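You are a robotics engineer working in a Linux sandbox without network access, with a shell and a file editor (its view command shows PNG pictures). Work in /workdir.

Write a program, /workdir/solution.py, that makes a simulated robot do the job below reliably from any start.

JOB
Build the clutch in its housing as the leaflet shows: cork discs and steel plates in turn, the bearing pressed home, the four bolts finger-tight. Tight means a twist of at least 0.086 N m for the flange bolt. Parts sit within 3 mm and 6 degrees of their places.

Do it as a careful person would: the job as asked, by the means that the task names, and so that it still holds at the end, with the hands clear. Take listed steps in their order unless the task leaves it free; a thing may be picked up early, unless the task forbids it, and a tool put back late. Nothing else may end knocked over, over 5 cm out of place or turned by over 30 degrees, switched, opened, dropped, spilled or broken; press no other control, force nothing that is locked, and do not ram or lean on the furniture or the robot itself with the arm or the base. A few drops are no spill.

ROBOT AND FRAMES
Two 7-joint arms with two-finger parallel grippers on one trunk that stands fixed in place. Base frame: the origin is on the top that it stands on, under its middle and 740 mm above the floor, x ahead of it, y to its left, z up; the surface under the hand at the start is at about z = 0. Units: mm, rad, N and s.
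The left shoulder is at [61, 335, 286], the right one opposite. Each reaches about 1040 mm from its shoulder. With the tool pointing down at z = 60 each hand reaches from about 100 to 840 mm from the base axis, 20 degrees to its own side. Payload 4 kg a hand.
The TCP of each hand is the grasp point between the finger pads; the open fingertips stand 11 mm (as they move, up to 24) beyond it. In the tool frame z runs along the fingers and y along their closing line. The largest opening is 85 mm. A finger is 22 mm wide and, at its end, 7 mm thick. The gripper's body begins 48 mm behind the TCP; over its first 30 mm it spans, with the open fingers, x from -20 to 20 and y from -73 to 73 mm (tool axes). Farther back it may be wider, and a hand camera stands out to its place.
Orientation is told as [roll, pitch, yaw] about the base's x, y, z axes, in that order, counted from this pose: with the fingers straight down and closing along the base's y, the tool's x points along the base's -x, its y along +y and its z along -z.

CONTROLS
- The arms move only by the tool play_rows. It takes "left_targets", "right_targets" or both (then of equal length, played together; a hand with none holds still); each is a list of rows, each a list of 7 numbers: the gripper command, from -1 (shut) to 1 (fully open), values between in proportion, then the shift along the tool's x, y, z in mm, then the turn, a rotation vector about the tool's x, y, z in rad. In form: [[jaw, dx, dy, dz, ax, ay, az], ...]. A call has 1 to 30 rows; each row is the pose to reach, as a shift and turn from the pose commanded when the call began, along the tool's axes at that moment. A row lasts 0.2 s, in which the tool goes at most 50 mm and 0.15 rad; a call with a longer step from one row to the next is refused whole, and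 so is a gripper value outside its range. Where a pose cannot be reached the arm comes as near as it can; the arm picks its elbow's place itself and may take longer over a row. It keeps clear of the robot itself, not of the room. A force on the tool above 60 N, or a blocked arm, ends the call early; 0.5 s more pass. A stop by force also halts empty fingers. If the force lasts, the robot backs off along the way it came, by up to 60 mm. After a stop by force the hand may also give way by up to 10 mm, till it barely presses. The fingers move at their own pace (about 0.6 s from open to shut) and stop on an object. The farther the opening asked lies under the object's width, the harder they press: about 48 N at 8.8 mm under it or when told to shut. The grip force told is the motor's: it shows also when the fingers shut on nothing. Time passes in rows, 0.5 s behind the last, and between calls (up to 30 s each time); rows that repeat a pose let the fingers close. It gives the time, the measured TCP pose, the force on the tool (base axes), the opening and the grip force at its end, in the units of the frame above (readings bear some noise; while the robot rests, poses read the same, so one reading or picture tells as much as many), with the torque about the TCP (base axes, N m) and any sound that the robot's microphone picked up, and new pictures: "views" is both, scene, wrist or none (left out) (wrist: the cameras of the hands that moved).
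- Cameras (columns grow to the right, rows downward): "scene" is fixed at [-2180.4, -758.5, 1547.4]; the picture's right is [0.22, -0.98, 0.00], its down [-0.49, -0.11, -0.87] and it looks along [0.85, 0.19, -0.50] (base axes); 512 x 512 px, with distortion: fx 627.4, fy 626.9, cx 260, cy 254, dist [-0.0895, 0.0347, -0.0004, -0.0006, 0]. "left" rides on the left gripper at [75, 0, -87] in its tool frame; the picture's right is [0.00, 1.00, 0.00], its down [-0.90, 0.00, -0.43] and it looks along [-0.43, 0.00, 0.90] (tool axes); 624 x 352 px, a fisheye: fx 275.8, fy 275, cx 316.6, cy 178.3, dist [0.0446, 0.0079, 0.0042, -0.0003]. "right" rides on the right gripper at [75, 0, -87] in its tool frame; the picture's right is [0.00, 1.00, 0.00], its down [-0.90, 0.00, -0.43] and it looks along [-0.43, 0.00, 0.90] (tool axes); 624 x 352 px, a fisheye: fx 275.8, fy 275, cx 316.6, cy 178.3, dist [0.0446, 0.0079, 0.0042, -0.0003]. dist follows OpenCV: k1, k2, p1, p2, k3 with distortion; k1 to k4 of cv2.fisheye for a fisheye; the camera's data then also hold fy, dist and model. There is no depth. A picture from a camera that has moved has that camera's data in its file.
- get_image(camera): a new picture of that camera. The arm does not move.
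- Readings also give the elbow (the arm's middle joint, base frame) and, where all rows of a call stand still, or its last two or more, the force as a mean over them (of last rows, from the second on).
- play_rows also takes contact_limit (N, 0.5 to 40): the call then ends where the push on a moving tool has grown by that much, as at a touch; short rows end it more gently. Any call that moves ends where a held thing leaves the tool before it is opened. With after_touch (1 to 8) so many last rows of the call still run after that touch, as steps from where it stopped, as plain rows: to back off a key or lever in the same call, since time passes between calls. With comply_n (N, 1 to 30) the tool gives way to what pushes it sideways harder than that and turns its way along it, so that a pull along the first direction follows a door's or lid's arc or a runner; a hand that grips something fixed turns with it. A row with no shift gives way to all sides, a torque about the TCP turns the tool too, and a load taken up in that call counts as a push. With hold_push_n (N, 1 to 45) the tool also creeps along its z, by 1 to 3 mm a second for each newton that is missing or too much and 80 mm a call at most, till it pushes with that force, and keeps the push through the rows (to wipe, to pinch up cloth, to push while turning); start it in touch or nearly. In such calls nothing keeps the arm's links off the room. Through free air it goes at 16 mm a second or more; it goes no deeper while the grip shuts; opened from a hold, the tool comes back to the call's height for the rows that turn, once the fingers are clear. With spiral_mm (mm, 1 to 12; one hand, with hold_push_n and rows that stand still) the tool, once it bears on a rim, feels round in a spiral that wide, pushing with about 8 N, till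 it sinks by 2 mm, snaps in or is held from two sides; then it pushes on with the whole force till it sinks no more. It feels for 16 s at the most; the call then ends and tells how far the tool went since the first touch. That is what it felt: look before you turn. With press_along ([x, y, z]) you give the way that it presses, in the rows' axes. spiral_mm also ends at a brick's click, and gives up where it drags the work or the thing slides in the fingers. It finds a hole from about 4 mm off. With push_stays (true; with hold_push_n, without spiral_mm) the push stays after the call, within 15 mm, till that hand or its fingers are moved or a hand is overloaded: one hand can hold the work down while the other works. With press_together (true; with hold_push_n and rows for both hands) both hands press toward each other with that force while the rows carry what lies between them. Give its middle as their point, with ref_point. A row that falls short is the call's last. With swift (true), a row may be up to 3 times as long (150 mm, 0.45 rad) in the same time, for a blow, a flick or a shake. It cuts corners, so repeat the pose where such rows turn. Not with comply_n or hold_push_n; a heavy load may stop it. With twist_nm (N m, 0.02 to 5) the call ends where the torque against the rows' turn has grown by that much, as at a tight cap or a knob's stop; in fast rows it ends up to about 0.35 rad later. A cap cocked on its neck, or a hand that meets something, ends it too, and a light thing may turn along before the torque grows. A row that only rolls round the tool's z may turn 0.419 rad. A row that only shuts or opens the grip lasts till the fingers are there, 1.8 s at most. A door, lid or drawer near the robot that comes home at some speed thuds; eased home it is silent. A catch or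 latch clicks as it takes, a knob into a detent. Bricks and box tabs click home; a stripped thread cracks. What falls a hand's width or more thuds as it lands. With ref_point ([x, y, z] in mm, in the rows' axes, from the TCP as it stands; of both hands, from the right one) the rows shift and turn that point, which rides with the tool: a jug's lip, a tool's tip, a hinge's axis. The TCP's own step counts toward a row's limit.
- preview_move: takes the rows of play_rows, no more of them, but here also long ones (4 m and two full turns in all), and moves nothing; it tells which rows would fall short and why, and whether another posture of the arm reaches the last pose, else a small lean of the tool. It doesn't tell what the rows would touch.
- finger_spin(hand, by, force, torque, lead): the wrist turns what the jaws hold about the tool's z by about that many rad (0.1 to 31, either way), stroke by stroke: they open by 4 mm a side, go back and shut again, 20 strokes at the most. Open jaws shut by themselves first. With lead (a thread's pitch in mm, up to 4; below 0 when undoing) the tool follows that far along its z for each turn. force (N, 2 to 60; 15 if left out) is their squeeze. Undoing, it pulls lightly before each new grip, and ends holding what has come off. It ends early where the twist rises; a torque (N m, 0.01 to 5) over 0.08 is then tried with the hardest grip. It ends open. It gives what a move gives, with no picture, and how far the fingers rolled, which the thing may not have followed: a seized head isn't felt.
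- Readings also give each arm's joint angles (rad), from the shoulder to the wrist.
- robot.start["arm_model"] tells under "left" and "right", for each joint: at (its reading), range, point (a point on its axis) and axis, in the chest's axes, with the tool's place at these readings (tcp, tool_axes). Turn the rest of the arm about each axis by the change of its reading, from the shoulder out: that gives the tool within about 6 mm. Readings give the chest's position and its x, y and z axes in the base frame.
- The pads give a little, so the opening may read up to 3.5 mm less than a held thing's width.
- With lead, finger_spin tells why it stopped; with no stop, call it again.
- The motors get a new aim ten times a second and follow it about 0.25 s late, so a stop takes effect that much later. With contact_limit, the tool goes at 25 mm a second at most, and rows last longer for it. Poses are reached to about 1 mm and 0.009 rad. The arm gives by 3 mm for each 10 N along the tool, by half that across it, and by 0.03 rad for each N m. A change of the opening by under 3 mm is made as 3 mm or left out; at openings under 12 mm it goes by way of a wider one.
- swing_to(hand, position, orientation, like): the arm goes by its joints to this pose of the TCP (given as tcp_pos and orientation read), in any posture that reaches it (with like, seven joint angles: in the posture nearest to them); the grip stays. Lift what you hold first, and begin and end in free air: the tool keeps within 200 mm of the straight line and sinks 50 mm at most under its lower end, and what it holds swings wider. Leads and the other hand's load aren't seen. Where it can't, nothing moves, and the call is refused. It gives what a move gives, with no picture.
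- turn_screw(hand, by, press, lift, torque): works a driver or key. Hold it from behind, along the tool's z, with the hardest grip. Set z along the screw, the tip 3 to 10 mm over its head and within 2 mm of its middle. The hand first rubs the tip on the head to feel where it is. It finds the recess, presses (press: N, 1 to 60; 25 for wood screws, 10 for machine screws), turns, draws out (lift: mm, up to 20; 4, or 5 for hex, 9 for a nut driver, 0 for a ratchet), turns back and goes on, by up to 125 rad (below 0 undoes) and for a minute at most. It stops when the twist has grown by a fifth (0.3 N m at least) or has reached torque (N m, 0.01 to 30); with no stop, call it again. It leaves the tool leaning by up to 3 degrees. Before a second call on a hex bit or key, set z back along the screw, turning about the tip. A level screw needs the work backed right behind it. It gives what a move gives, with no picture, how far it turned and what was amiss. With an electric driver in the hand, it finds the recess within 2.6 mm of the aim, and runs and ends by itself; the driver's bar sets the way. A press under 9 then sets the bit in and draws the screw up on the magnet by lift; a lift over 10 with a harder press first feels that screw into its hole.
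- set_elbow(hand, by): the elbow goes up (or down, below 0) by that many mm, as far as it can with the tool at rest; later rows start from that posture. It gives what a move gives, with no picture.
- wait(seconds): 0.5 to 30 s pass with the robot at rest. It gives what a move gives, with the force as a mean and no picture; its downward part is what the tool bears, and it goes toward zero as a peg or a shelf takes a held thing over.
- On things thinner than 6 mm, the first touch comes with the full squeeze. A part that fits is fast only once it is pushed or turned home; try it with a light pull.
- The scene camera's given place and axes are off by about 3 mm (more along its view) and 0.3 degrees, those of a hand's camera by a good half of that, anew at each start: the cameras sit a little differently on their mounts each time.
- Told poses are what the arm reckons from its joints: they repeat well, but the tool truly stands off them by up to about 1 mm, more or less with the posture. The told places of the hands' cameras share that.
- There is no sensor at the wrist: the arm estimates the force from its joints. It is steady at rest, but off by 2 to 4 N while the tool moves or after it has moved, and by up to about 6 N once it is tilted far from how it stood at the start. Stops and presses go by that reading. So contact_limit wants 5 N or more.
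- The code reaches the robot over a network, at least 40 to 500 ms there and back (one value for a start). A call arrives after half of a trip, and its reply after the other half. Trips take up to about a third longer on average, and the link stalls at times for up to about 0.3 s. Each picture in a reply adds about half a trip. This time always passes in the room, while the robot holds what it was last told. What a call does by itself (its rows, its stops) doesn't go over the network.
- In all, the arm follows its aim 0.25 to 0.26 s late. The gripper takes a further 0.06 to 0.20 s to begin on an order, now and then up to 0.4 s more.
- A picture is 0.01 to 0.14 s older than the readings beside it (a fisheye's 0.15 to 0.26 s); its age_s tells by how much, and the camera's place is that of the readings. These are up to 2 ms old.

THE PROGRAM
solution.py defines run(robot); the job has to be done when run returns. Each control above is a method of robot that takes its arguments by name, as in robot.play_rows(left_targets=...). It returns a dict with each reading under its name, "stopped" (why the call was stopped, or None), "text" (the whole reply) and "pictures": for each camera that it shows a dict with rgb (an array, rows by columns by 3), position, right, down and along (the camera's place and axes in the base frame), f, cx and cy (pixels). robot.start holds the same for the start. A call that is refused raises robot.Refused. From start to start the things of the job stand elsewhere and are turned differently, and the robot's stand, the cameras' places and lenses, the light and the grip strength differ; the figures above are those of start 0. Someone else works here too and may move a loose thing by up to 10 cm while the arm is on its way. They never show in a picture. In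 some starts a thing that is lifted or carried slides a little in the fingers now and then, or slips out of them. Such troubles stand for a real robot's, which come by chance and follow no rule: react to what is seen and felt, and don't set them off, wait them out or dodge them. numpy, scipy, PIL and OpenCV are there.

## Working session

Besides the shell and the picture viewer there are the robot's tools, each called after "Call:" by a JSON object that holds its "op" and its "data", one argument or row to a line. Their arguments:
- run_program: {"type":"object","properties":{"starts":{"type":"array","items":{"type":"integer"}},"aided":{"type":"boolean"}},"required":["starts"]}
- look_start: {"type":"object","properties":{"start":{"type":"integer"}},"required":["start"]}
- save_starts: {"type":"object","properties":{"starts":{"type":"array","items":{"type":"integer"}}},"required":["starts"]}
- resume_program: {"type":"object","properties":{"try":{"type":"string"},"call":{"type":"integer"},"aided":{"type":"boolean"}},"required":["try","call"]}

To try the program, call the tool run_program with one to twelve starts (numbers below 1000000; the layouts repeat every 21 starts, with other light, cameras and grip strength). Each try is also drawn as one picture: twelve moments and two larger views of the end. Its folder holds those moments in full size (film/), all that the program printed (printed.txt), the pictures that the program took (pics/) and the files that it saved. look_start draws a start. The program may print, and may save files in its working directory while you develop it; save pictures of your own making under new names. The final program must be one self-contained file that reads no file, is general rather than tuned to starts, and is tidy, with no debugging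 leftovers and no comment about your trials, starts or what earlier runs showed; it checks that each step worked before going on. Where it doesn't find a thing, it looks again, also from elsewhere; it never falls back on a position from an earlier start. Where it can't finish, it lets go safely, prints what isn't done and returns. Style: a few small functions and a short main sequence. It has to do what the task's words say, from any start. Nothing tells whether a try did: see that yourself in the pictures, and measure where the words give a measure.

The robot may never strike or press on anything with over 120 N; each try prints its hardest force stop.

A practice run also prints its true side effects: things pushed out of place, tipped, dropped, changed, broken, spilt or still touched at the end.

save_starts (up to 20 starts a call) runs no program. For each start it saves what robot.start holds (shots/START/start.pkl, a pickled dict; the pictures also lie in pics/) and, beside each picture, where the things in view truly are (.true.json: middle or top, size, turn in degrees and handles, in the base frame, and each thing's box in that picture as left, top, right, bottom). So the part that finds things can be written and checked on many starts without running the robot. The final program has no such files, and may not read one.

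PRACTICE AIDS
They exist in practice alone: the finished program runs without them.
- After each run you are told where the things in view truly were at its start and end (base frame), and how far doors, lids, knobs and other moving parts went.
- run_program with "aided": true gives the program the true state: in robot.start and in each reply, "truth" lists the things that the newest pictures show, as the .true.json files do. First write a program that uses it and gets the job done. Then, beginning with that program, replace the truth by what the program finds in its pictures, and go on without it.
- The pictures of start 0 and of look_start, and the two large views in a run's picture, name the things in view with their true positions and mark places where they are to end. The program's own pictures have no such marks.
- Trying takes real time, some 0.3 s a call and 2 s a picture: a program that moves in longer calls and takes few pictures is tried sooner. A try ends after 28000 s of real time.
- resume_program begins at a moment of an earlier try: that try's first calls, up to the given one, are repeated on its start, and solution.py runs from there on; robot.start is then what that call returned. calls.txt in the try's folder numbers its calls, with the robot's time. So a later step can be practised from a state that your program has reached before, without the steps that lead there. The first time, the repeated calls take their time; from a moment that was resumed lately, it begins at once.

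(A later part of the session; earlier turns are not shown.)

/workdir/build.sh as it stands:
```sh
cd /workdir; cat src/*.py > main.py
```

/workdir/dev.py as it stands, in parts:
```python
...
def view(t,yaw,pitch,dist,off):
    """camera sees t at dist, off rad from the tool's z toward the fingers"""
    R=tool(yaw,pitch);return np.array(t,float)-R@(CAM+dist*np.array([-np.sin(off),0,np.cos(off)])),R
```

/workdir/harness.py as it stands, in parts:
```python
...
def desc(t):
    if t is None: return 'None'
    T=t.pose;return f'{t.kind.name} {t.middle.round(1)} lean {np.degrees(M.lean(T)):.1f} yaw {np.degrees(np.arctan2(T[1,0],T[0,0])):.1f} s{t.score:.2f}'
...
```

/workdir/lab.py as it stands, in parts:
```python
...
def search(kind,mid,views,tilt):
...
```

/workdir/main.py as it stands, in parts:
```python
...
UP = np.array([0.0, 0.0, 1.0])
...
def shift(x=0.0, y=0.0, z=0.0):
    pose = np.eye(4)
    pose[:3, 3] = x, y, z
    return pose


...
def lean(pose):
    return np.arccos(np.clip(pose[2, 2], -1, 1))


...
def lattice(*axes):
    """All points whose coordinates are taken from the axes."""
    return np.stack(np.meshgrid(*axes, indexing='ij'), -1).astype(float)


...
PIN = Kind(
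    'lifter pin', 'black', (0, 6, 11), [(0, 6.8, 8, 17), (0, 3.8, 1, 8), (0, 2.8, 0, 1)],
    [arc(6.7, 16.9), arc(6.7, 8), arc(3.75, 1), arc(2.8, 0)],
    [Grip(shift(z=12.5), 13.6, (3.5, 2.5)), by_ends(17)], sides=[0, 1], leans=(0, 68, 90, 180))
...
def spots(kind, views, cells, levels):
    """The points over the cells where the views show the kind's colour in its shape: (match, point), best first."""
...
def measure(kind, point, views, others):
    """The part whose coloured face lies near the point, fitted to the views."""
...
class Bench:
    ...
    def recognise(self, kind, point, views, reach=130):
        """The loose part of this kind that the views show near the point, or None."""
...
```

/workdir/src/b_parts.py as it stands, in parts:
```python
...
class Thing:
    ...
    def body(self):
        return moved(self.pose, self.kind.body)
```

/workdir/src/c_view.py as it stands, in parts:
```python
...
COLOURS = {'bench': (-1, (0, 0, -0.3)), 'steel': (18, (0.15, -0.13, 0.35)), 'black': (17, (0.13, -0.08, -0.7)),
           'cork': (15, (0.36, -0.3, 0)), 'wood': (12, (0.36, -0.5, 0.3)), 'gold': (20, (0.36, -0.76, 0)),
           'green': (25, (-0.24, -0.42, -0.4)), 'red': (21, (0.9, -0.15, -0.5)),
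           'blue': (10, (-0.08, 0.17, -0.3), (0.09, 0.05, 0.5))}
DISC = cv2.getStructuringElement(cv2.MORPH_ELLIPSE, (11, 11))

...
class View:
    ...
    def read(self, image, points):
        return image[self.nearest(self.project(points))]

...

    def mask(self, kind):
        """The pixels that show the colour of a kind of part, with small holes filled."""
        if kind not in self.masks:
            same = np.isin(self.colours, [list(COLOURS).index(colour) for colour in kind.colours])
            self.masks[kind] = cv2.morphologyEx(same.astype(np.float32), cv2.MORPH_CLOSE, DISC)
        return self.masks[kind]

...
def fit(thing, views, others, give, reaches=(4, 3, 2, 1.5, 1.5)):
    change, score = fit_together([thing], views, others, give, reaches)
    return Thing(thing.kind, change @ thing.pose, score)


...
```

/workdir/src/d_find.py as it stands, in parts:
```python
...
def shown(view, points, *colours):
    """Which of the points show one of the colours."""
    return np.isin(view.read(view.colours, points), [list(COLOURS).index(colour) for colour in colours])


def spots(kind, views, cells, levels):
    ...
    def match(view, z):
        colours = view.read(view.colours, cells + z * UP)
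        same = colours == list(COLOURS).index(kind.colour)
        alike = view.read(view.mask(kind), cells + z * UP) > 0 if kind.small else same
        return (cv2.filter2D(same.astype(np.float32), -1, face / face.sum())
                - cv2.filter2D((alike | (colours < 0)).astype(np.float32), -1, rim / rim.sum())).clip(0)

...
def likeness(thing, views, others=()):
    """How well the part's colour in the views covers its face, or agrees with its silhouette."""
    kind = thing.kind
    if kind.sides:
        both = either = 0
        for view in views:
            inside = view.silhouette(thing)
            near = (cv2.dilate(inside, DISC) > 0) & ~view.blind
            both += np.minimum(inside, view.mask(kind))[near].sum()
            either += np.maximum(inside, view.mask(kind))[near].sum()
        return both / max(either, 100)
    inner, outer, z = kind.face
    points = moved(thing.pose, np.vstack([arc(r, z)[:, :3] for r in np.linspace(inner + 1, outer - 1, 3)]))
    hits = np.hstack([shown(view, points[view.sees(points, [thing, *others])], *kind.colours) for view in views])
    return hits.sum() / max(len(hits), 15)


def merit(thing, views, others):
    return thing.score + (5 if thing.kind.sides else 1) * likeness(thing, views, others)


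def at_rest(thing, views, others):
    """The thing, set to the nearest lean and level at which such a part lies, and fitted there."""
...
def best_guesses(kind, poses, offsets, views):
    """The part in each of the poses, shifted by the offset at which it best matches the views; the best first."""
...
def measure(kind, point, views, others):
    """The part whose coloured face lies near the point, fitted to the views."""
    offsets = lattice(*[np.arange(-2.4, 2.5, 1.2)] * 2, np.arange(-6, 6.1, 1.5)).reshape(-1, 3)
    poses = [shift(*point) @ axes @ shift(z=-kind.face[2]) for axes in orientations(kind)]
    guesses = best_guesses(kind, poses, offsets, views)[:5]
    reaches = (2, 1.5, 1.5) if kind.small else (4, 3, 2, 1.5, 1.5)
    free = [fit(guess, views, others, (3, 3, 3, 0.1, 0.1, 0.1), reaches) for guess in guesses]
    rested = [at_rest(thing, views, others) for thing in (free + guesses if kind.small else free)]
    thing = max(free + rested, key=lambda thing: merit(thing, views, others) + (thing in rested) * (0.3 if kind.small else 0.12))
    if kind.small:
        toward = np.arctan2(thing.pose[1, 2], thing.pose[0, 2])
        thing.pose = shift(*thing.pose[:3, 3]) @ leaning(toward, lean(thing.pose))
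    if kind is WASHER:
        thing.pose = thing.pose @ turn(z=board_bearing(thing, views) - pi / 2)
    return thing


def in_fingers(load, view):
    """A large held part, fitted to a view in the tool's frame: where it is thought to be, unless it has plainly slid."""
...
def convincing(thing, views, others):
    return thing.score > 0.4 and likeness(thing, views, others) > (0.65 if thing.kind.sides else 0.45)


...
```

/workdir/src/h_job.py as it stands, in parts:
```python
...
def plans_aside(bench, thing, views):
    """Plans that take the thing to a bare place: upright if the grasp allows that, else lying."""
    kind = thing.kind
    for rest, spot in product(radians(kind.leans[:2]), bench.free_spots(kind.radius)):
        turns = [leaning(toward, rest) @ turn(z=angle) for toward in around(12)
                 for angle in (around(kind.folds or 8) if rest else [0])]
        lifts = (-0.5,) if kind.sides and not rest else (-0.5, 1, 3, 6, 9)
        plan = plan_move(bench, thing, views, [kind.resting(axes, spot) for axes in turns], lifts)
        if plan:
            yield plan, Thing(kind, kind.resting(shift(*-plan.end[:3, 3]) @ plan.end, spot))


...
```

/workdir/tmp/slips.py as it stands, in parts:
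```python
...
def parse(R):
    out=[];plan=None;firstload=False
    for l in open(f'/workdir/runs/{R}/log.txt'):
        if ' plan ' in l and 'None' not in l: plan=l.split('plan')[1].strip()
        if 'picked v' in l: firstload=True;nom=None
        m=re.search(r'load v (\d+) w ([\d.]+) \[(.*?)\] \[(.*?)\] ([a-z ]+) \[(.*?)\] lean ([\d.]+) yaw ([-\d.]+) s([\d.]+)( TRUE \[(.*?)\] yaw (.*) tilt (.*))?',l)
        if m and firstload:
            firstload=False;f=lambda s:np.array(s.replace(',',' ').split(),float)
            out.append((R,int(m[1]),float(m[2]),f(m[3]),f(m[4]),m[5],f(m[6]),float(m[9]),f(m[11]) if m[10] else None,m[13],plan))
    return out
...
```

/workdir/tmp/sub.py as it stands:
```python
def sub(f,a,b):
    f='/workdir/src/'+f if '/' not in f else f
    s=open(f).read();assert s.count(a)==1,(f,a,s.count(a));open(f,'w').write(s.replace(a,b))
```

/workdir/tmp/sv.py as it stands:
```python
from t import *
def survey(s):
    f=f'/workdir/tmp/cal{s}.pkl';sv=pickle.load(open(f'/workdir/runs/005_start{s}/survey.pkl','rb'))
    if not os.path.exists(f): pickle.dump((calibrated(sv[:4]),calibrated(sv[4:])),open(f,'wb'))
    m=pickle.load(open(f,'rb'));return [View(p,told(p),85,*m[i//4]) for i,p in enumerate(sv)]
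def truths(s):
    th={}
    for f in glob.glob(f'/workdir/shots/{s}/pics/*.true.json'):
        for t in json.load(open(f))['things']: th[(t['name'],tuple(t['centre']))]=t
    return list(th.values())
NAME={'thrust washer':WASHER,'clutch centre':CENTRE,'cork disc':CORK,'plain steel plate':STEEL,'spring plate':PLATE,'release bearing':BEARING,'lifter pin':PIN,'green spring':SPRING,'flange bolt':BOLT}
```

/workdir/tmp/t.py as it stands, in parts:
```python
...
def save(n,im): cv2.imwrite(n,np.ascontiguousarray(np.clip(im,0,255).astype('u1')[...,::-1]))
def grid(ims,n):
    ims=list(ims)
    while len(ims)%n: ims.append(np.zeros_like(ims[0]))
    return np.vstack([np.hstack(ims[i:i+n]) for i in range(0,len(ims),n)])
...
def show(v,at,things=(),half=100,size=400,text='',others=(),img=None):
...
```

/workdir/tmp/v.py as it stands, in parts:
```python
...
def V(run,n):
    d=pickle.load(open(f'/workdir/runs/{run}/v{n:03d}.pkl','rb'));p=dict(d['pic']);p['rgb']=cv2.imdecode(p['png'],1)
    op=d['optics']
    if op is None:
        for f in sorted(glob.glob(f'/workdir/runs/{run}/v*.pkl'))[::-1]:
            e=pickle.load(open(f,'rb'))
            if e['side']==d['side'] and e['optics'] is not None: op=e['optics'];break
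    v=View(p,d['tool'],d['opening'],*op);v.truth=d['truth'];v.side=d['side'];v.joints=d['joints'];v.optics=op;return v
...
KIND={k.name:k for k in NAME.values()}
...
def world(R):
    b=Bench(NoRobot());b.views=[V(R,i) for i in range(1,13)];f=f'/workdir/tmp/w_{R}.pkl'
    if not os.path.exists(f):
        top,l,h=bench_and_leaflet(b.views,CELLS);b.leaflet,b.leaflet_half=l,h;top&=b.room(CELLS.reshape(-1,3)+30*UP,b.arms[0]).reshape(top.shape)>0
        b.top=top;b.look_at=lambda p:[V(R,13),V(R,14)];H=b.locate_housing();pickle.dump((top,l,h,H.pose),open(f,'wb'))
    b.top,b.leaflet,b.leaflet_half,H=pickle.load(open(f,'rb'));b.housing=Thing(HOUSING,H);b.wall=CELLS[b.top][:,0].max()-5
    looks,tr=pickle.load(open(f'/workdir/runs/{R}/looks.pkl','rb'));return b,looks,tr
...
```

View /workdir/tmp/o.png

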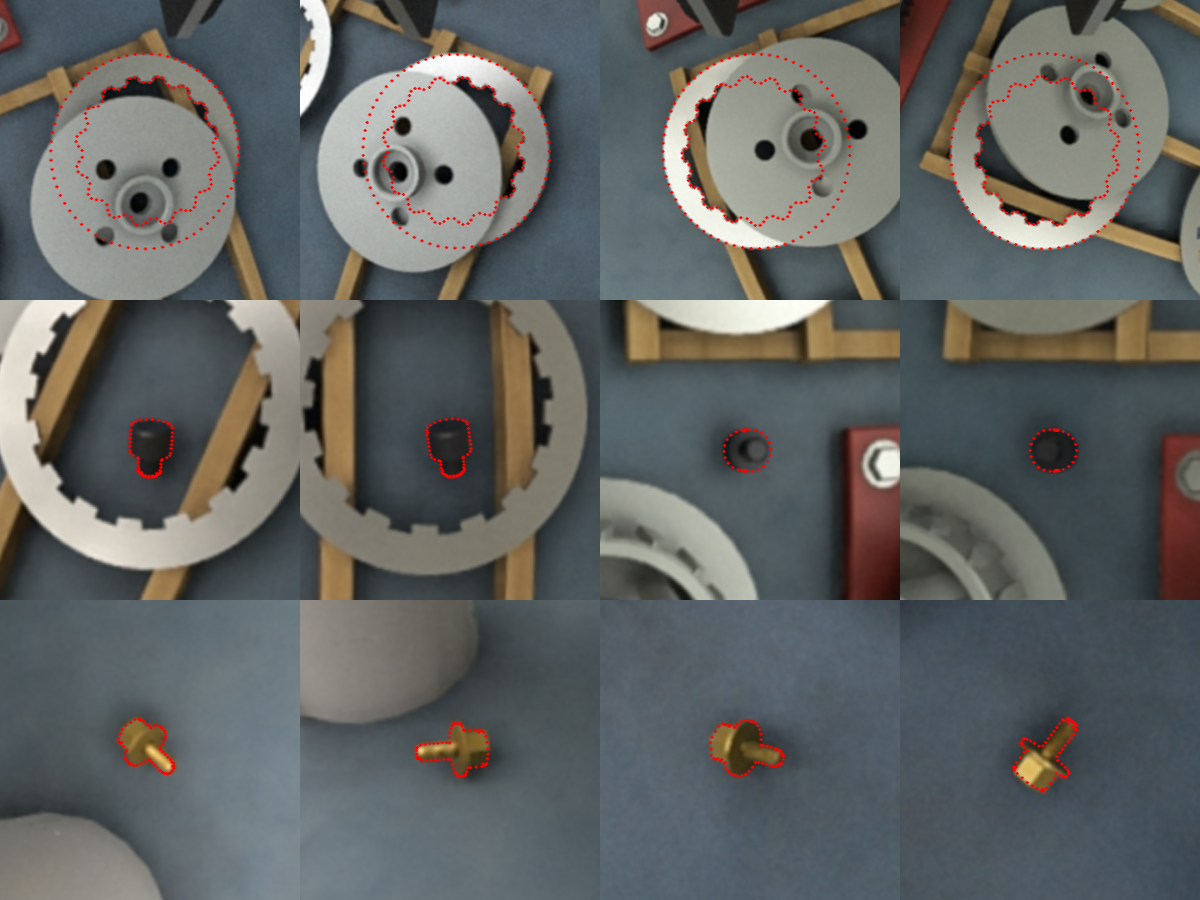

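```bash
cd /workdir/tmp && python3 - <<'E'
from sub import sub
sub('d_find.py','''    thing = max(free + rested, key=lambda thing: merit(thing, views, others) + (thing in rested) * (0.3 if kind.small else 0.12))
''','''    possible = rested + [thing for thing in free if thing.body[:, 2].min() > -1]
    bonus = 0.3 if kind.small else 0.12
    thing = max(possible, key=lambda thing: merit(thing, views, others) + bonus * (thing in rested))
''')
sub('h_job.py','''radians(kind.leans[:2]), bench.free''','''[radians(rest) for rest in kind.leans if rest < 180], bench.free''')
E
cd ..; sh build.sh; cat tmp/ev.py
```

```text
from v import *
from multiprocessing import Pool
only=sys.argv[1].split(',') if len(sys.argv)>1 and sys.argv[1] else None
def one(R):
    b,looks,tr=world(R);out=[]
    for name,p,ns in looks:
        k=KIND[name]
        if only and not any(o==name.split()[-1] or o==name for o in only): continue
        vs=[V(R,n) for n in ns];t0=time.process_time();t=b.recognise(k,np.array(p,float),vs,40);T=nearest_true(tr,k,p)
        if t is None: out.append((name,R,ns,None,T,p));continue
        out.append((name,R,ns,(t.pose,t.score,likeness(t,vs,b.things),time.process_time()-t0),T,p))
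    return out
if __name__=='__main__':
    res=sum(Pool(2).map(one,RUNS),[]);pickle.dump(res,open('ev.pkl' if not only else 'ev1.pkl','wb'))
    for name,k in KIND.items():
        rs=[r for r in res if r[0]==name];E=[]
        if not rs: continue
        for _,R,ns,m,T,p in rs:
            if m is None: print('   MISS',name,R,ns,p,T and T['tilt']);continue
            t=Thing(k,m[0],m[1])
            if T is None: print('   no truth',R,ns,desc(t));continue
            e=t.middle-T['centre'];tl=np.degrees(lean(t.pose));dt=min(abs(tl-T['tilt']),abs(180-tl-T['tilt'])) if k is SPRING else abs(tl-T['tilt'])
            E.append([*abs(e),dt,m[1],m[2],m[3]])
            if abs(e).max()>1.9 or dt>4: print('   OFF',R,ns,desc(t),T['centre'],T['tilt'])
        E=np.array(E);print(name,len(E),'of',len(rs),'mean',E.mean(0),'min',E.min(0)[4:6])
```

```bash
cd /workdir && ./lg '019_start5' 0 9000 'bolt|missed' 14; echo; ./lg '019_start0' 0 9000 'pin' 14
```

```text
[5134] === build bolt 84 built 6 cpu 1060
[5167] recognise bolt [208. -424. 19.] [728, 729, 730] bolt [204.2 -425.7 8.3] lean 107.1 yaw 10.0 s0.69 TRUE [205.0, -425.0, 10.0] yaw -171.0 tilt 107 4.6s
[5167] set aside bolt [204.2 -425.7 8.3] lean 107.1 yaw 10.0 s0.69
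[5204] TROUBLE in pick_up the fingers missed the bolt
[5204] PRINT Trying again: the fingers missed the bolt
[5206] === build bolt 84 built 6 cpu 1073
[5244] recognise bolt [204. -426. 8.] [732, 733, 734] bolt [202.8 -420.9 10.2] lean 106.4 yaw 20.8 s0.60 TRUE [202.0, -421.0, 10.0] yaw 142.0 tilt 112 4.3s
[5244] set aside bolt [202.8 -420.9 10.2] lean 106.4 yaw 20.8 s0.60
[5283] TROUBLE in pick_up the fingers missed the bolt
[5283] PRINT Trying again: the fingers missed the bolt
[5285] === build bolt 84 built 6 cpu 1080
[5316] recognise bolt [203. -421. 10.] [736, 737, 738] bolt [203.1 -422. 10.2] lean 106.4 yaw 15.5 s0.56 TRUE [202.0, -422.0, 10.0] yaw 141.0 tilt 112 4.4s
[5316] set aside bolt [203.1 -422. 10.2] lean 106.4 yaw 15.5 s0.56
[5353] TROUBLE in pick_up the fingers missed the bolt
...

[149] === lies free pin
[170] recognise pin [198. -558. 15.] [25, 26, 27] pin [200.8 -559.3 4.6] lean 24.9 yaw -78.6 s0.67 TRUE [198.0, -561.0, 7.0] yaw 105.0 tilt 90 3.7s
[4346] === build pin 72.5 built 4 cpu 467
[4376] recognise pin [198. -560. 15.] [588, 589, 590] None 4.9s
[4401] recognise pin [716. -488. 23.] [591, 592] None 0.1s
[4420] recognise pin [726. -482. 15.] [593, 594] None 0.2s
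[4445] recognise pin [180. -68. 15.] [595, 596, 597] None 0.2s
[4455] recognise pin [180. 64. 15.] [598, 599, 600] None 2.8s
[4467] recognise pin [180. -88. 15.] [601, 602, 603] None 5.1s
[4547] recognise pin [198. -560. 15.] [616, 617, 618] pin [201.3 -559.6 4.5] lean 8.5 yaw -112.4 s0.63 TRUE [198.0, -561.0, 7.0] yaw 105.0 tilt 90 2.7s
[4576] load v 620 w 13.7 [-1. -0.2 -8.1] [0.1 -15.8 0. ] pin [226.2 -246.4 94.7] lean 15.6 yaw -90.9 s0.61 TRUE [226.0, -253.0, 105.0] yaw 177.0 tilt 94
[4583] load v 621 w 13.7 [-0.8 0.1 -0.3] [-0.1 1.8 0. ] pin [225.1 -248.7 93.3] lean 1.5 yaw -89.7 s0.59 TRUE [225.0, -258.0, 102.0] yaw -176.0 tilt 79
[4606] load v 622 w 13.1 [-0.6 0. 0.1] [0.1 4.3 -0. ] pin [222.5 -254.2 98.2] lean 4.3 yaw -90.8 s0.45 TRUE [223.0, -264.0, 107.0] yaw 179.0 tilt 90
[4611] load v 623 w 13.1 [-0.1 -0. 0. ] [0. 1.2 -0. ] pin [225.6 -249.6 93.1] lean 1.1 yaw -89.8 s0.58 TRUE [226.0, -258.0, 103.0] yaw 178.0 tilt 94
...
```

```bash
cd /workdir/tmp && time python3 ev.py 'pin,bolt'
```

```text
   OFF 016_start20 [17, 18] lifter pin [ 169.6 -712.7   16.4] lean 180.0 yaw 18.7 s0.97 [169.0, -713.0, 9.0] 0
   MISS lifter pin 017_start0 [25, 26] [ 198. -561.    7.] 90
   OFF 017_start3 [19, 20] lifter pin [ 483.5 -507.7   15.6] lean 180.0 yaw 55.6 s1.00 [484.0, -508.0, 9.0] 0
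   OFF 017_start9 [19, 20] lifter pin [ 311.8 -752.7   18.8] lean 160.8 yaw -108.5 s0.71 [312.0, -753.0, 9.0] 0
   OFF 017_start11 [29, 30] lifter pin [ 466.6 -288.8   16. ] lean 180.0 yaw 16.0 s0.79 [466.0, -289.0, 9.0] 0
   OFF 017_start14 [33, 34] lifter pin [ 478.6 -412.6   15.7] lean 180.0 yaw -145.2 s1.00 [479.0, -413.0, 9.0] 0
   OFF 017_start16 [27, 28] lifter pin [ 443.7 -325.7   28.3] lean 180.0 yaw -107.6 s0.83 [443.0, -325.0, 21.0] 0
   OFF 017_start17 [25, 26] lifter pin [ 526.5 -208.7   15.9] lean 180.0 yaw 0.6 s0.99 [527.0, -207.0, 9.0] 0
   OFF 017_start18 [21, 22] lifter pin [ 496.4 -546.    16.8] lean 180.0 yaw -148.2 s1.00 [496.0, -546.0, 9.0] 0
lifter pin 12 of 13 mean [  0.45   0.5    5.16 118.49   0.93   0.75   1.98] min [0.71 0.7 ]
   no truth 017_start1 [19, 20] flange bolt [ 602.4 -339.9   10.2] lean 106.4 yaw -95.4 s0.77
   no truth 017_start3 [15, 16] flange bolt [ 199.6 -530.5   10.2] lean 106.4 yaw -168.6 s0.74
   no truth 017_start3 [21, 22] flange bolt [ 543.5 -429.    10.2] lean 106.4 yaw 13.7 s0.64
   no truth 017_start3 [23, 24] flange bolt [ 107.6 -403.5   10.2] lean 106.4 yaw 43.5 s0.74
   OFF 017_start5 [19, 20] flange bolt [ 134.6 -270.4   10.2] lean 106.4 yaw 71.8 s0.61 [134.0, -270.0, 10.0] 112
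   no truth 017_start9 [17, 18] flange bolt [ 388.5 -792.6   10.2] lean 106.4 yaw 136.6 s0.69
   no truth 017_start9 [21, 22] flange bolt [ 556.1 -693.3   10.2] lean 106.4 yaw -43.9 s0.54
   no truth 017_start9 [33, 34] flange bolt [  81.6 -410.9   10.2] lean 106.4 yaw -169.0 s0.64
   no truth 017_start16 [19, 20] flange bolt [  44.  -595.8   10.2] lean 106.4 yaw -147.4 s0.72
   OFF 017_start17 [23, 24] flange bolt [   1.9 -217.9   10.2] lean 106.4 yaw 126.5 s0.79 [4.0, -217.0, 10.0] 107
   OFF 017_start18 [19, 20] flange bolt [ 214.7 -636.4   10.2] lean 106.4 yaw -82.4 s0.61 [215.0, -637.0, 10.0] 112
flange bolt 44 of 52 mean [0.49 0.38 0.21 0.83 0.72 0.81 2.4 ] min [0.58 0.74]
real	1m24.383s
user	2m34.429s
sys	0m1.204s
```

```bash
cd /workdir && ./lg '019_start*' 0 9000 'recognise lifter' 3 | cut -c1-170; cd tmp; cat > pins.py <<'E'
from v import *
ev=pickle.load(open('ev1.pkl','rb'))
ims=[];ms=[]
sets=[('019_start0',(25,26,27),(198,-561,7)),('019_start0',(616,617,618),(198,-561,7))]
for R,ns,p in sets:
    for n in ns:
        v=V(R,n);ims.append(show(v,p,half=45,size=200,img=v.rgb*1.6));ms.append(show(v,p,half=45,size=200,img=PAL[v.colours]))
for name,R,ns,m,T,p in [r for r in ev if r[0]=='lifter pin' and r[1] in('017_start9','017_start16','017_start4')]:
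    for n in ns:
        v=V(R,n);ims.append(show(v,T['centre'],half=45,size=200,img=v.rgb*1.6));ms.append(show(v,T['centre'],half=45,size=200,img=PAL[v.colours]))
save('o.png',grid(ims[:6]+ms[:6]+ims[6:]+ms[6:],6))
E
python3 pins.py
```

```text
## 019_start0
[170] recognise pin [198. -558. 15.] [25, 26, 27] pin [200.8 -559.3 4.6] lean 24.9 yaw -78.6 s0.67 TRUE [198.0, -561.0, 7.0] yaw 105.0 tilt 90 3.7s
[4376] recognise pin [198. -560. 15.] [588, 589, 590] None 4.9s
[4401] recognise pin [716. -488. 23.] [591, 592] None 0.1s
...
## 019_start1
[165] recognise pin [254. -178. 15.] [25, 26, 27] pin [251.6 -182.8 6.5] lean 68.0 yaw 104.0 s0.89 TRUE [252.0, -182.0, 7.0] yaw 44.0 tilt 67 2.9s
[4185] recognise pin [254. -180. 15.] [639, 640, 641] pin [251.5 -182. 6.5] lean 68.0 yaw 101.1 s0.71 TRUE [252.0, -182.0, 7.0] yaw 44.0 tilt 67 2.6s
[4205] recognise pin [251. -182. 6.] [642, 643, 644] pin [251.8 -181.9 6.5] lean 68.0 yaw 100.8 s0.76 TRUE [252.0, -182.0, 7.0] yaw 44.0 tilt 67 2.4s
...
## 019_start5
[199] recognise pin [376. -76. 15.] [30, 31, 32] None 11.1s
[219] recognise pin [386. -98. 15.] [33, 34, 35] pin [274.6 -100.5 23.1] lean 0.0 yaw 77.9 s0.94 TRUE [274.0, -101.0, 23.0] yaw -53.0 tilt 0 3.1s
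[230] recognise pin [275. -101. 23.] [36, 37, 38] pin [273.8 -100.7 22.1] lean 0.0 yaw -162.9 s0.97 TRUE [274.0, -101.0, 23.0] yaw -53.0 tilt 0 3.5s
...
## 019_start9
[201] recognise pin [312. -750. 23.] [30, 31, 32] None 9.1s
[220] recognise pin [238. -434. 15.] [33, 34, 35] None 5.2s
[236] recognise pin [276. -482. 23.] [36, 37, 38] None 2.7s
...
```

View /workdir/tmp/o.png

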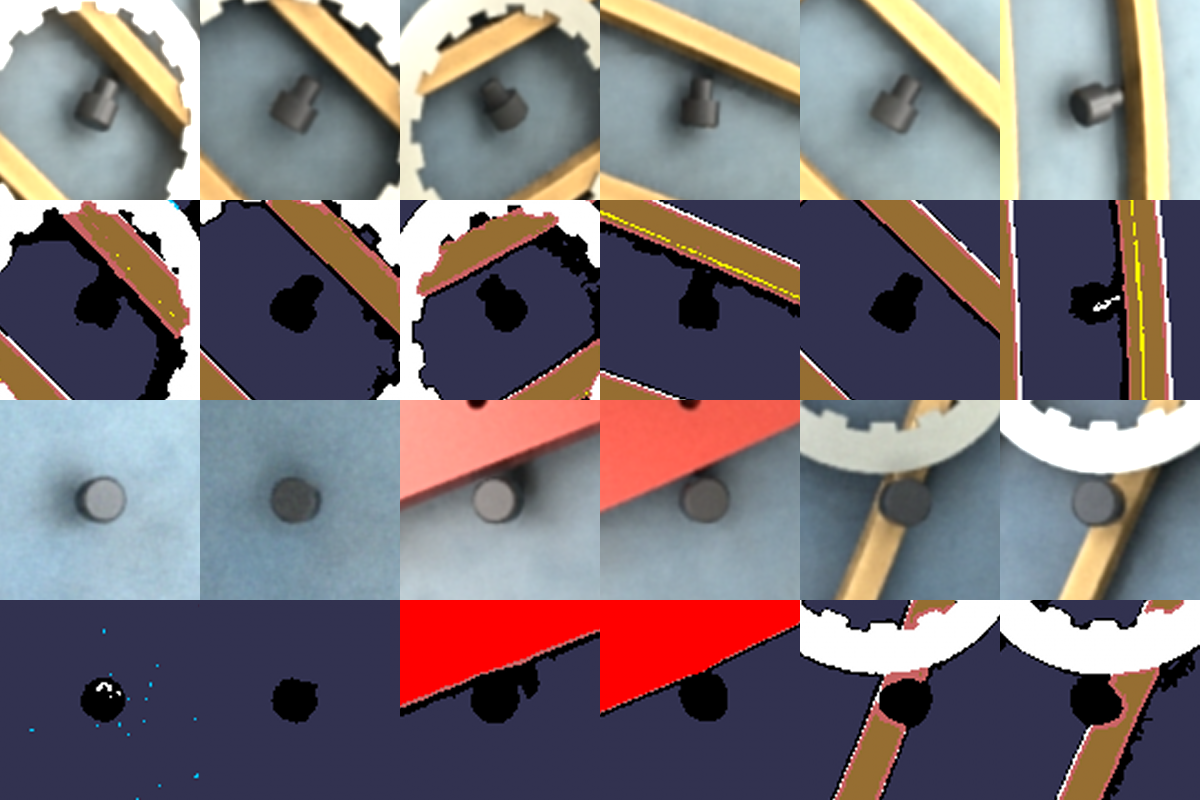

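```bash
cd /workdir/tmp && python3 - <<'E'
from sub import sub
sub('c_view.py','''        """The pixels that show the colour of a kind of part, with small holes filled."""
        if kind not in self.masks:
            same = np.isin(self.colours, [list(COLOURS).index(colour) for colour in kind.colours])
            self.masks[kind] = cv2.morphologyEx(same.astype(np.float32), cv2.MORPH_CLOSE, DISC)
''','''        """The pixels that show the colour of a kind of part, with small holes filled and thin shadows left out."""
        if kind not in self.masks:
            same = np.isin(self.colours, [list(COLOURS).index(colour) for colour in kind.colours]).astype(np.float32)
            if kind.colour == 'black':
                self.masks[kind] = cv2.morphologyEx(cv2.morphologyEx(same, cv2.MORPH_CLOSE, DOT), cv2.MORPH_OPEN, DOT)
            else:
                self.masks[kind] = cv2.morphologyEx(same, cv2.MORPH_CLOSE, DISC)
''')
sub('c_view.py',"DISC = cv2.getStructuringElement(cv2.MORPH_ELLIPSE, (11, 11))","DOT, DISC = (cv2.getStructuringElement(cv2.MORPH_ELLIPSE, (size, size)) for size in (5, 11))")
sub('d_find.py','''    guesses = best_guesses(kind, poses, offsets, views)[:5]
    reaches = (2, 1.5, 1.5) if kind.small else (4, 3, 2, 1.5, 1.5)
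    free = [fit(guess, views, others, (3, 3, 3, 0.1, 0.1, 0.1), reaches) for guess in guesses]
    rested = [at_rest(thing, views, others) for thing in (free + guesses if kind.small else free)]
    possible = rested + [thing for thing in free if thing.body[:, 2].min() > -1]
    bonus = 0.3 if kind.small else 0.12
    thing = max(possible, key=lambda thing: merit(thing, views, others) + bonus * (thing in rested))
''','''    guesses = best_guesses(kind, poses, offsets, views)
    reaches = (2, 1.5, 1.5) if kind.small else (4, 3, 2, 1.5, 1.5)
    free = [fit(guess, views, others, (3, 3, 3, 0.1, 0.1, 0.1), reaches) for guess in guesses[:5]]
    starts = list(free)
    for rest in radians(kind.leans) if kind.small else ():
        starts += [guess for guess in guesses if abs(lean(guess.pose) - rest) < 0.15][:2]
    rested = [at_rest(thing, views, others) for thing in starts]

    def worth(thing):
        plausible = (thing in rested) * (1 + kind.small * (thing.body[:, 2].min() < 1))
        return merit(thing, views, others) + (0.3 if kind.small else 0.12) * plausible

    thing = max(rested + [thing for thing in free if thing.body[:, 2].min() > -1], key=worth)
''')
E
cd ..; sh build.sh; cd tmp; cat > pin3.py <<'E'
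from v import *
for R,ns,p,tr in [('019_start0',(25,26,27),(198,-558,15),'198,-561,7 t90'),('019_start0',(588,589,590),(198,-558,15),''),('019_start0',(616,617,618),(198,-558,15),''),('019_start1',(25,26,27),(254,-178,15),'252,-182,7 t67'),('019_start1',(639,640,641),(254,-178,15),''),('019_start5',(36,37,38),(275,-101,23),'274,-101,23 t0'),('019_start9',(30,31,32),(312,-750,23),'312,-753,9 t0')]:
    b,_,_=world(R.replace('019','017'));vs=[V(R,n) for n in ns];t0=time.time();t=b.recognise(PIN,np.array(p,float),vs,40)
    print(R,ns,t and (desc(t),round(likeness(t,vs),2)),tr,round(time.time()-t0,1))
E
python3 pin3.py; python3 ev.py pin
```

```text
019_start0 (25, 26, 27) ('lifter pin [ 198.5 -560.9    6.8] lean 90.0 yaw 15.6 s0.80', np.float32(0.79)) 198,-561,7 t90 5.5
019_start0 (588, 589, 590) ('lifter pin [ 198.2 -561.3    6.8] lean 90.0 yaw 14.8 s0.79', np.float32(0.75))  3.9
019_start0 (616, 617, 618) ('lifter pin [ 198.5 -560.7    6.8] lean 90.0 yaw 16.0 s0.79', np.float32(0.78))  4.0
019_start1 (25, 26, 27) ('lifter pin [ 251.6 -182.8    6.5] lean 68.0 yaw 104.0 s0.87', np.float32(0.75)) 252,-182,7 t67 4.4
019_start1 (639, 640, 641) ('lifter pin [ 251.5 -182.     6.5] lean 68.0 yaw 101.4 s0.70', np.float32(0.7))  5.1
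019_start5 (36, 37, 38) ('lifter pin [ 273.8 -100.7   22.1] lean 0.0 yaw -160.2 s0.94', np.float32(0.83)) 274,-101,23 t0 4.5
019_start9 (30, 31, 32) None 312,-753,9 t0 11.4
   OFF 017_start5 [25, 26] lifter pin [ 274.2 -101.4   30.4] lean 180.0 yaw 131.0 s0.99 [274.0, -101.0, 23.0] 0
lifter pin 13 of 13 mean [ 0.4   0.48  1.08 13.92  0.91  0.75  2.23] min [0.76 0.66]
```

```bash
cd /workdir/tmp && cat > pins.py <<'E'
from v import *
ims=[];ms=[]
for R,ns,p in [('019_start9',(30,31,32),(312,-753,9)),('019_start1',(639,640,641),(252,-182,7))]:
    b,_,_=world(R.replace('019','017'));vs=[V(R,n) for n in ns]
    steps=np.arange(-46,46,CELL);cells=lattice(p[0]+steps,p[1]+steps,[0])[:,:,0]
    print([(round(float(a),2),q) for a,q in spots(PIN,vs,cells,11+np.arange(-4,21,4))[:4]])
    t=measure(PIN,np.array(p)+[0,0,2.],vs,[]);print(desc(t),likeness(t,vs))
    for v in vs:
        ims.append(show(v,p,[t],half=35,size=200,img=v.rgb*1.6));ms.append(show(v,p,half=35,size=200,img=.6*PAL[v.colours]+100*v.mask(PIN)[...,None]))
save('o.png',grid(ims+ms,6))
E
python3 pins.py
```

```text
[(0.76, array([ 316., -751.,    7.])), (0.26, array([ 266., -747.,    7.])), (0.24, array([ 278., -747.,    7.])), (0.22, array([ 352., -747.,    7.]))]
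lifter pin [ 316.  -751.5    6.5] lean 68.0 yaw -161.2 s0.43 0.53823745
[(0.99, array([ 252., -182.,    7.])), (0.53, array([ 270., -180.,   27.])), (0.5, array([ 258., -164.,   31.])), (0.36, array([ 224., -138.,    7.]))]
lifter pin [ 251.5 -182.     6.5] lean 68.0 yaw 101.4 s0.70 0.6995646
```

View /workdir/tmp/o.png

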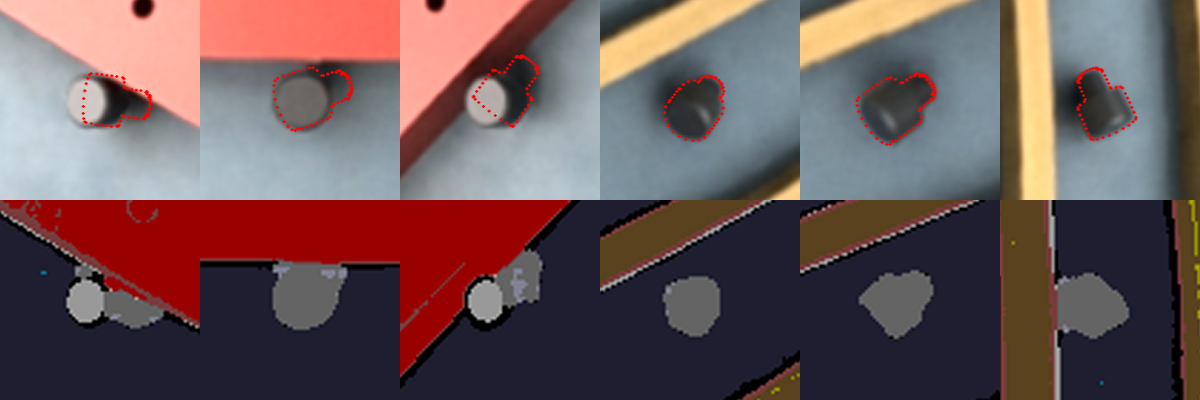

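```bash
cd /workdir/tmp && python3 - <<'E'
from sub import sub
sub('c_view.py','''        """The pixels that show the colour of a kind of part, with small holes filled and thin shadows left out."""
        if kind not in self.masks:
            same = np.isin(self.colours, [list(COLOURS).index(colour) for colour in kind.colours]).astype(np.float32)
            if kind.colour == 'black':
                self.masks[kind] = cv2.morphologyEx(cv2.morphologyEx(same, cv2.MORPH_CLOSE, DOT), cv2.MORPH_OPEN, DOT)
            else:
''','''        """The pixels that show the colour of a kind of part, with small holes filled."""
        if kind not in self.masks:
            same = self.showing(*kind.colours).astype(np.float32)
            if kind.colour == 'black':   # glare counts in part, and thin shadows do not count
                same = cv2.morphologyEx(same + 0.6 * self.showing('steel').astype(np.float32), cv2.MORPH_CLOSE, DOT)
                self.masks[kind] = cv2.morphologyEx(same, cv2.MORPH_OPEN, DOT)
            else:
''')
sub('c_view.py','''    def mask(self, kind):''','''    def showing(self, *colours):
        return np.isin(self.colours, [list(COLOURS).index(colour) for colour in colours])

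    def mask(self, kind):''')
sub('d_find.py',"either += np.maximum(inside, view.mask(kind))[near].sum()","either += np.maximum(inside, view.mask(kind) == 1)[near].sum()")
sub('d_find.py',"alike = view.read(view.mask(kind), cells + z * UP) > 0 if","alike = view.read(view.mask(kind), cells + z * UP) == 1 if")
sub('d_find.py',"    return np.isin(view.read(view.colours, points), [list(COLOURS).index(colour) for colour in colours])","    return view.read(view.showing(*colours), points)")
E
cd ..; sh build.sh; cd tmp; python3 pin3.py; python3 ev.py pin
```

```text
019_start0 (25, 26, 27) ('lifter pin [ 198.5 -560.9    6.8] lean 90.0 yaw 15.6 s0.80', np.float64(0.79)) 198,-561,7 t90 3.3
019_start0 (588, 589, 590) ('lifter pin [ 198.2 -561.3    6.8] lean 90.0 yaw 14.8 s0.79', np.float64(0.75))  3.3
019_start0 (616, 617, 618) ('lifter pin [ 198.5 -560.7    6.8] lean 90.0 yaw 16.0 s0.79', np.float64(0.78))  4.3
019_start1 (25, 26, 27) ('lifter pin [ 251.6 -182.8    6.5] lean 68.0 yaw 104.0 s0.87', np.float64(0.75)) 252,-182,7 t67 3.3
019_start1 (639, 640, 641) ('lifter pin [ 251.5 -182.     6.5] lean 68.0 yaw 101.4 s0.70', np.float64(0.7))  3.3
019_start5 (36, 37, 38) ('lifter pin [ 273.8 -100.7   22.1] lean 0.0 yaw -163.4 s0.97', np.float64(0.89)) 274,-101,23 t0 3.4
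019_start9 (30, 31, 32) None 312,-753,9 t0 9.2
   OFF 017_start5 [25, 26] lifter pin [ 274.2 -101.4   30.4] lean 180.0 yaw 131.0 s0.99 [274.0, -101.0, 23.0] 0
   OFF 017_start16 [27, 28] lifter pin [ 443.7 -325.7   28.4] lean 180.0 yaw -107.8 s0.83 [443.0, -325.0, 21.0] 0
lifter pin 13 of 13 mean [ 0.4   0.49  1.59 27.77  0.92  0.76  2.14] min [0.76 0.66]
```

```bash
cd /workdir/tmp && cat >> pins.py <<'E'
R='019_start9';vs=[V(R,n) for n in (30,31,32)]
t=fit(Thing(PIN,shift(312,-753,0)),vs,[],(3,3,FIXED,FIXED,FIXED,FIXED),(2,1.5,1.5));print(desc(t),likeness(t,vs),[likeness(t,[v]) for v in vs])
save('o.png',grid(ims[:3]+[show(v,t.middle,[t],half=35,size=200,img=200*v.mask(PIN)[...,None]*np.ones(3)) for v in vs],6))
E
python3 pins.py
```

```text
[(0.76, array([ 316., -751.,    7.])), (0.26, array([ 266., -747.,    7.])), (0.24, array([ 278., -747.,    7.])), (0.22, array([ 352., -747.,    7.]))]
lifter pin [ 311.7 -753.2    6.6] lean 0.0 yaw 170.9 s0.71 0.5632166972554449
[(0.99, array([ 252., -182.,    7.])), (0.53, array([ 270., -180.,   27.])), (0.5, array([ 258., -164.,   31.])), (0.36, array([ 224., -138.,    7.]))]
lifter pin [ 251.5 -182.     6.5] lean 68.0 yaw 101.4 s0.70 0.6995645863570392
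lifter pin [ 312.4 -753.9    8.5] lean 0.0 yaw -0.0 s0.67 0.5411591897182226 [np.float64(0.4633257264156819), np.float64(0.654320987654321), np.float64(0.4936072641311715)]
```

View /workdir/tmp/o.png

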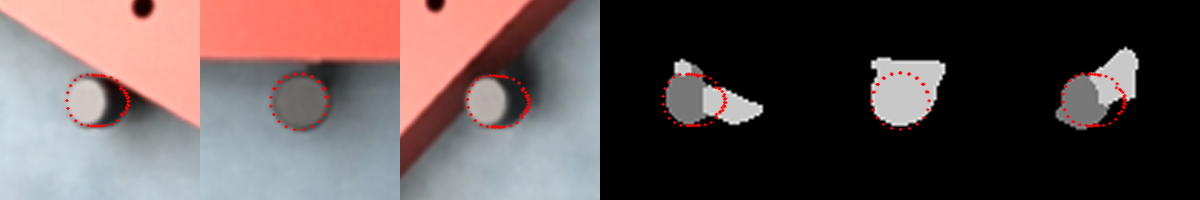

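```bash
cd /workdir/tmp && cat > fp.py <<'E'
from v import *
import re,main as M
from multiprocessing import Pool
def one(a):
    R,name,p,ns=a;b,_,_=world(R.replace('019','017'));vs=[V(R,n) for n in ns];out=[]
    def conv(t,v,o): out.append((round(t.score+likeness(t,v,o),2),round(t.score,2),desc(t),R,ns));return False
    M.convincing=conv;b.recognise(KIND[name],np.array(p),vs);return out
jobs=[]
for R in ('019_start0','019_start1','019_start5','019_start9'):
    seen=set()
    for l in open(f'/workdir/runs/{R}/log.txt'):
        m=re.search(r'recognise (lifter pin|flange bolt|spring) \[(.*?)\] \[(.*?)\] None',l)
        if m and (m[1],m[2]) not in seen and len(seen)<9: seen.add((m[1],m[2]));jobs.append((R,m[1],[float(x) for x in m[2].split()],[int(x) for x in m[3].split(',') if x]))
print(len(jobs))
for r in sorted(sum(Pool(2).map(one,jobs),[]),reverse=True)[:16]: print(*r)
E
time python3 fp.py; python3 ev.py spring
```

```text
27
1.7 0.91 lifter pin [ 274.2 -100.6   22.4] lean 0.0 yaw 14.3 s0.91 019_start5 [30, 31, 32]
1.54 0.79 lifter pin [ 198.2 -561.3    6.8] lean 90.0 yaw 14.8 s0.79 019_start0 [588, 589, 590]
1.34 0.66 lifter pin [ 313.2 -753.2    8.5] lean 0.0 yaw 77.3 s0.66 019_start9 [60, 61, 62]
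1.2 0.59 lifter pin [ 260.6 -356.8   27.6] lean 68.0 yaw -18.6 s0.59 019_start9 [33, 34, 35]
1.17 0.58 lifter pin [ 299.4 -356.3   26.6] lean 90.0 yaw -175.0 s0.58 019_start9 [33, 34, 35]
1.14 0.53 lifter pin [ 292.  -357.    25.6] lean 90.0 yaw -161.2 s0.53 019_start9 [36, 37, 38]
1.07 0.5 lifter pin [ 191.1 -199.2   28.6] lean 90.0 yaw 55.6 s0.50 019_start0 [601, 602, 603]
1.04 0.44 lifter pin [ 283.1 -656.4    6.5] lean 68.0 yaw 81.5 s0.44 019_start9 [30, 31, 32]
1.03 0.43 lifter pin [ 283.3 -655.9    6.8] lean 90.0 yaw 90.5 s0.43 019_start9 [60, 61, 62]
0.96 0.35 lifter pin [ 293.3 -359.7   29.9] lean 90.0 yaw 8.1 s0.35 019_start9 [39, 40, 41]
0.93 0.34 lifter pin [ 236.6 -428.5    6.8] lean 90.0 yaw 68.3 s0.34 019_start9 [36, 37, 38]
0.89 0.42 lifter pin [ 205.4 -134.5    6.8] lean 90.0 yaw -102.5 s0.42 019_start9 [63, 64, 65]
0.89 0.37 lifter pin [205.6  20.9  13.8] lean 90.0 yaw 73.4 s0.37 019_start9 [63, 64, 65]
0.89 0.3 lifter pin [ 233.8 -425.6    8.5] lean 0.0 yaw 153.8 s0.30 019_start9 [39, 40, 41]
0.88 0.36 lifter pin [205.5 259.9  14.3] lean 90.0 yaw 103.9 s0.36 019_start5 [601, 602, 603]
0.87 0.33 lifter pin [ 245.4 -196.8   24.8] lean 90.0 yaw -140.3 s0.33 019_start0 [601, 602, 603]
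   MISS spring 017_start0 [39, 40] [ 81. -45.  12.] 0
spring 51 of 52 mean [0.5  0.49 0.07 0.   0.7  0.83 0.86] min [0.44 0.78]
real	1m14.161s
user	2m11.815s
sys	0m1.252s
```

```bash
cd /workdir && python3 - <<'E'
import sys;sys.path.insert(0,'tmp')
from sub import sub
sub('d_find.py','''    return thing.score > 0.4 and likeness(thing, views, others) > (0.65 if thing.kind.sides else 0.45)
''','''    firm = thing.score > 0.6 and thing.body[:, 2].min() < 1
    return thing.score > 0.4 and likeness(thing, views, others) > (0.65 if thing.kind.sides and not firm else 0.5)
''')
E
sh build.sh; ./lg 019_start5 5240 5290 '' 12; grep -n . runs/019_start5/calls.txt | awk '$0 ~ /52[6-8][0-9]\./' | cut -c1-260 | head -14
```

```text
[5244] recognise bolt [204. -426. 8.] [732, 733, 734] bolt [202.8 -420.9 10.2] lean 106.4 yaw 20.8 s0.60 TRUE [202.0, -421.0, 10.0] yaw 142.0 tilt 112 4.3s
[5244] plan None 0.5s
[5244] set aside bolt [202.8 -420.9 10.2] lean 106.4 yaw 20.8 s0.60
[5244] plan right w12 o24 tilt29>tilt29 end[435.7 60.1 13. ] c3.0 0.3s
[5283] TROUBLE in pick_up the fingers missed the bolt
[5283] PRINT Trying again: the fingers missed the bolt
[5285] === build bolt 84 built 6 cpu 1080
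2812:2812 5261.3 s swing_to
2813:2813 5275.9 s swing_to
2814:2814 5277.3 s play_rows
2815:2815 5277.3 s get_image
2816:2816 5278.7 s play_rows
2817:2817 5280.3 s play_rows
2818:2818 5281.6 s play_rows
2819:2819 5282.8 s play_rows
2820:2820 5285.4 s play_rows
2821:2821 5286.8 s play_rows
```

```bash
cd /workdir/tmp && cat > d3.py <<'E'
from v import *
R='019_start5';ims=[]
for n in (731,735,739):
    v=V(R,n);print(v.tool,v.opening,v.joints,[ (t['centre'],t['tilt']) for t in v.truth if 'bolt' in t['name']]);ims.append(v.rgb[60:352,112:512])
save('o.png',grid(ims,3))
E
python3 d3.py
```

```text
[[  -0.87   -0.18   -0.46  202.4 ]
 [  -0.16    0.98   -0.08 -425.2 ]
 [   0.47    0.     -0.88   55.4 ]
 [   0.      0.      0.      1.  ]] 24.1 [-0.24  0.58  0.01  2.36 -2.84 -0.67  0.14] [([129.0, -44.0, 10.0], 107), ([205.0, -425.0, 10.0], 107), ([134.0, -270.0, 10.0], 112), ([306.0, -325.0, 10.0], 0)]
[[  -0.82   -0.35   -0.45  205.4 ]
 [  -0.31    0.94   -0.17 -419.7 ]
 [   0.48    0.     -0.88   55.6 ]
 [   0.      0.      0.      1.  ]] 24.1 [-0.11  0.58  0.03  2.38 -2.79 -0.66  0.16] [([129.0, -44.0, 10.0], 107), ([202.0, -421.0, 10.0], 112), ([134.0, -270.0, 10.0], 112), ([306.0, -325.0, 10.0], 0)]
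[[  -0.84   -0.27   -0.47  205.2 ]
 [  -0.23    0.96   -0.13 -420.7 ]
 [   0.48    0.     -0.88   54.9 ]
 [   0.      0.      0.      1.  ]] 24.5 [-0.17  0.59  0.    2.36 -2.81 -0.68  0.13] [([129.0, -44.0, 10.0], 107), ([202.0, -422.0, 10.0], 112), ([134.0, -270.0, 10.0], 112), ([306.0, -325.0, 10.0], 0)]
```

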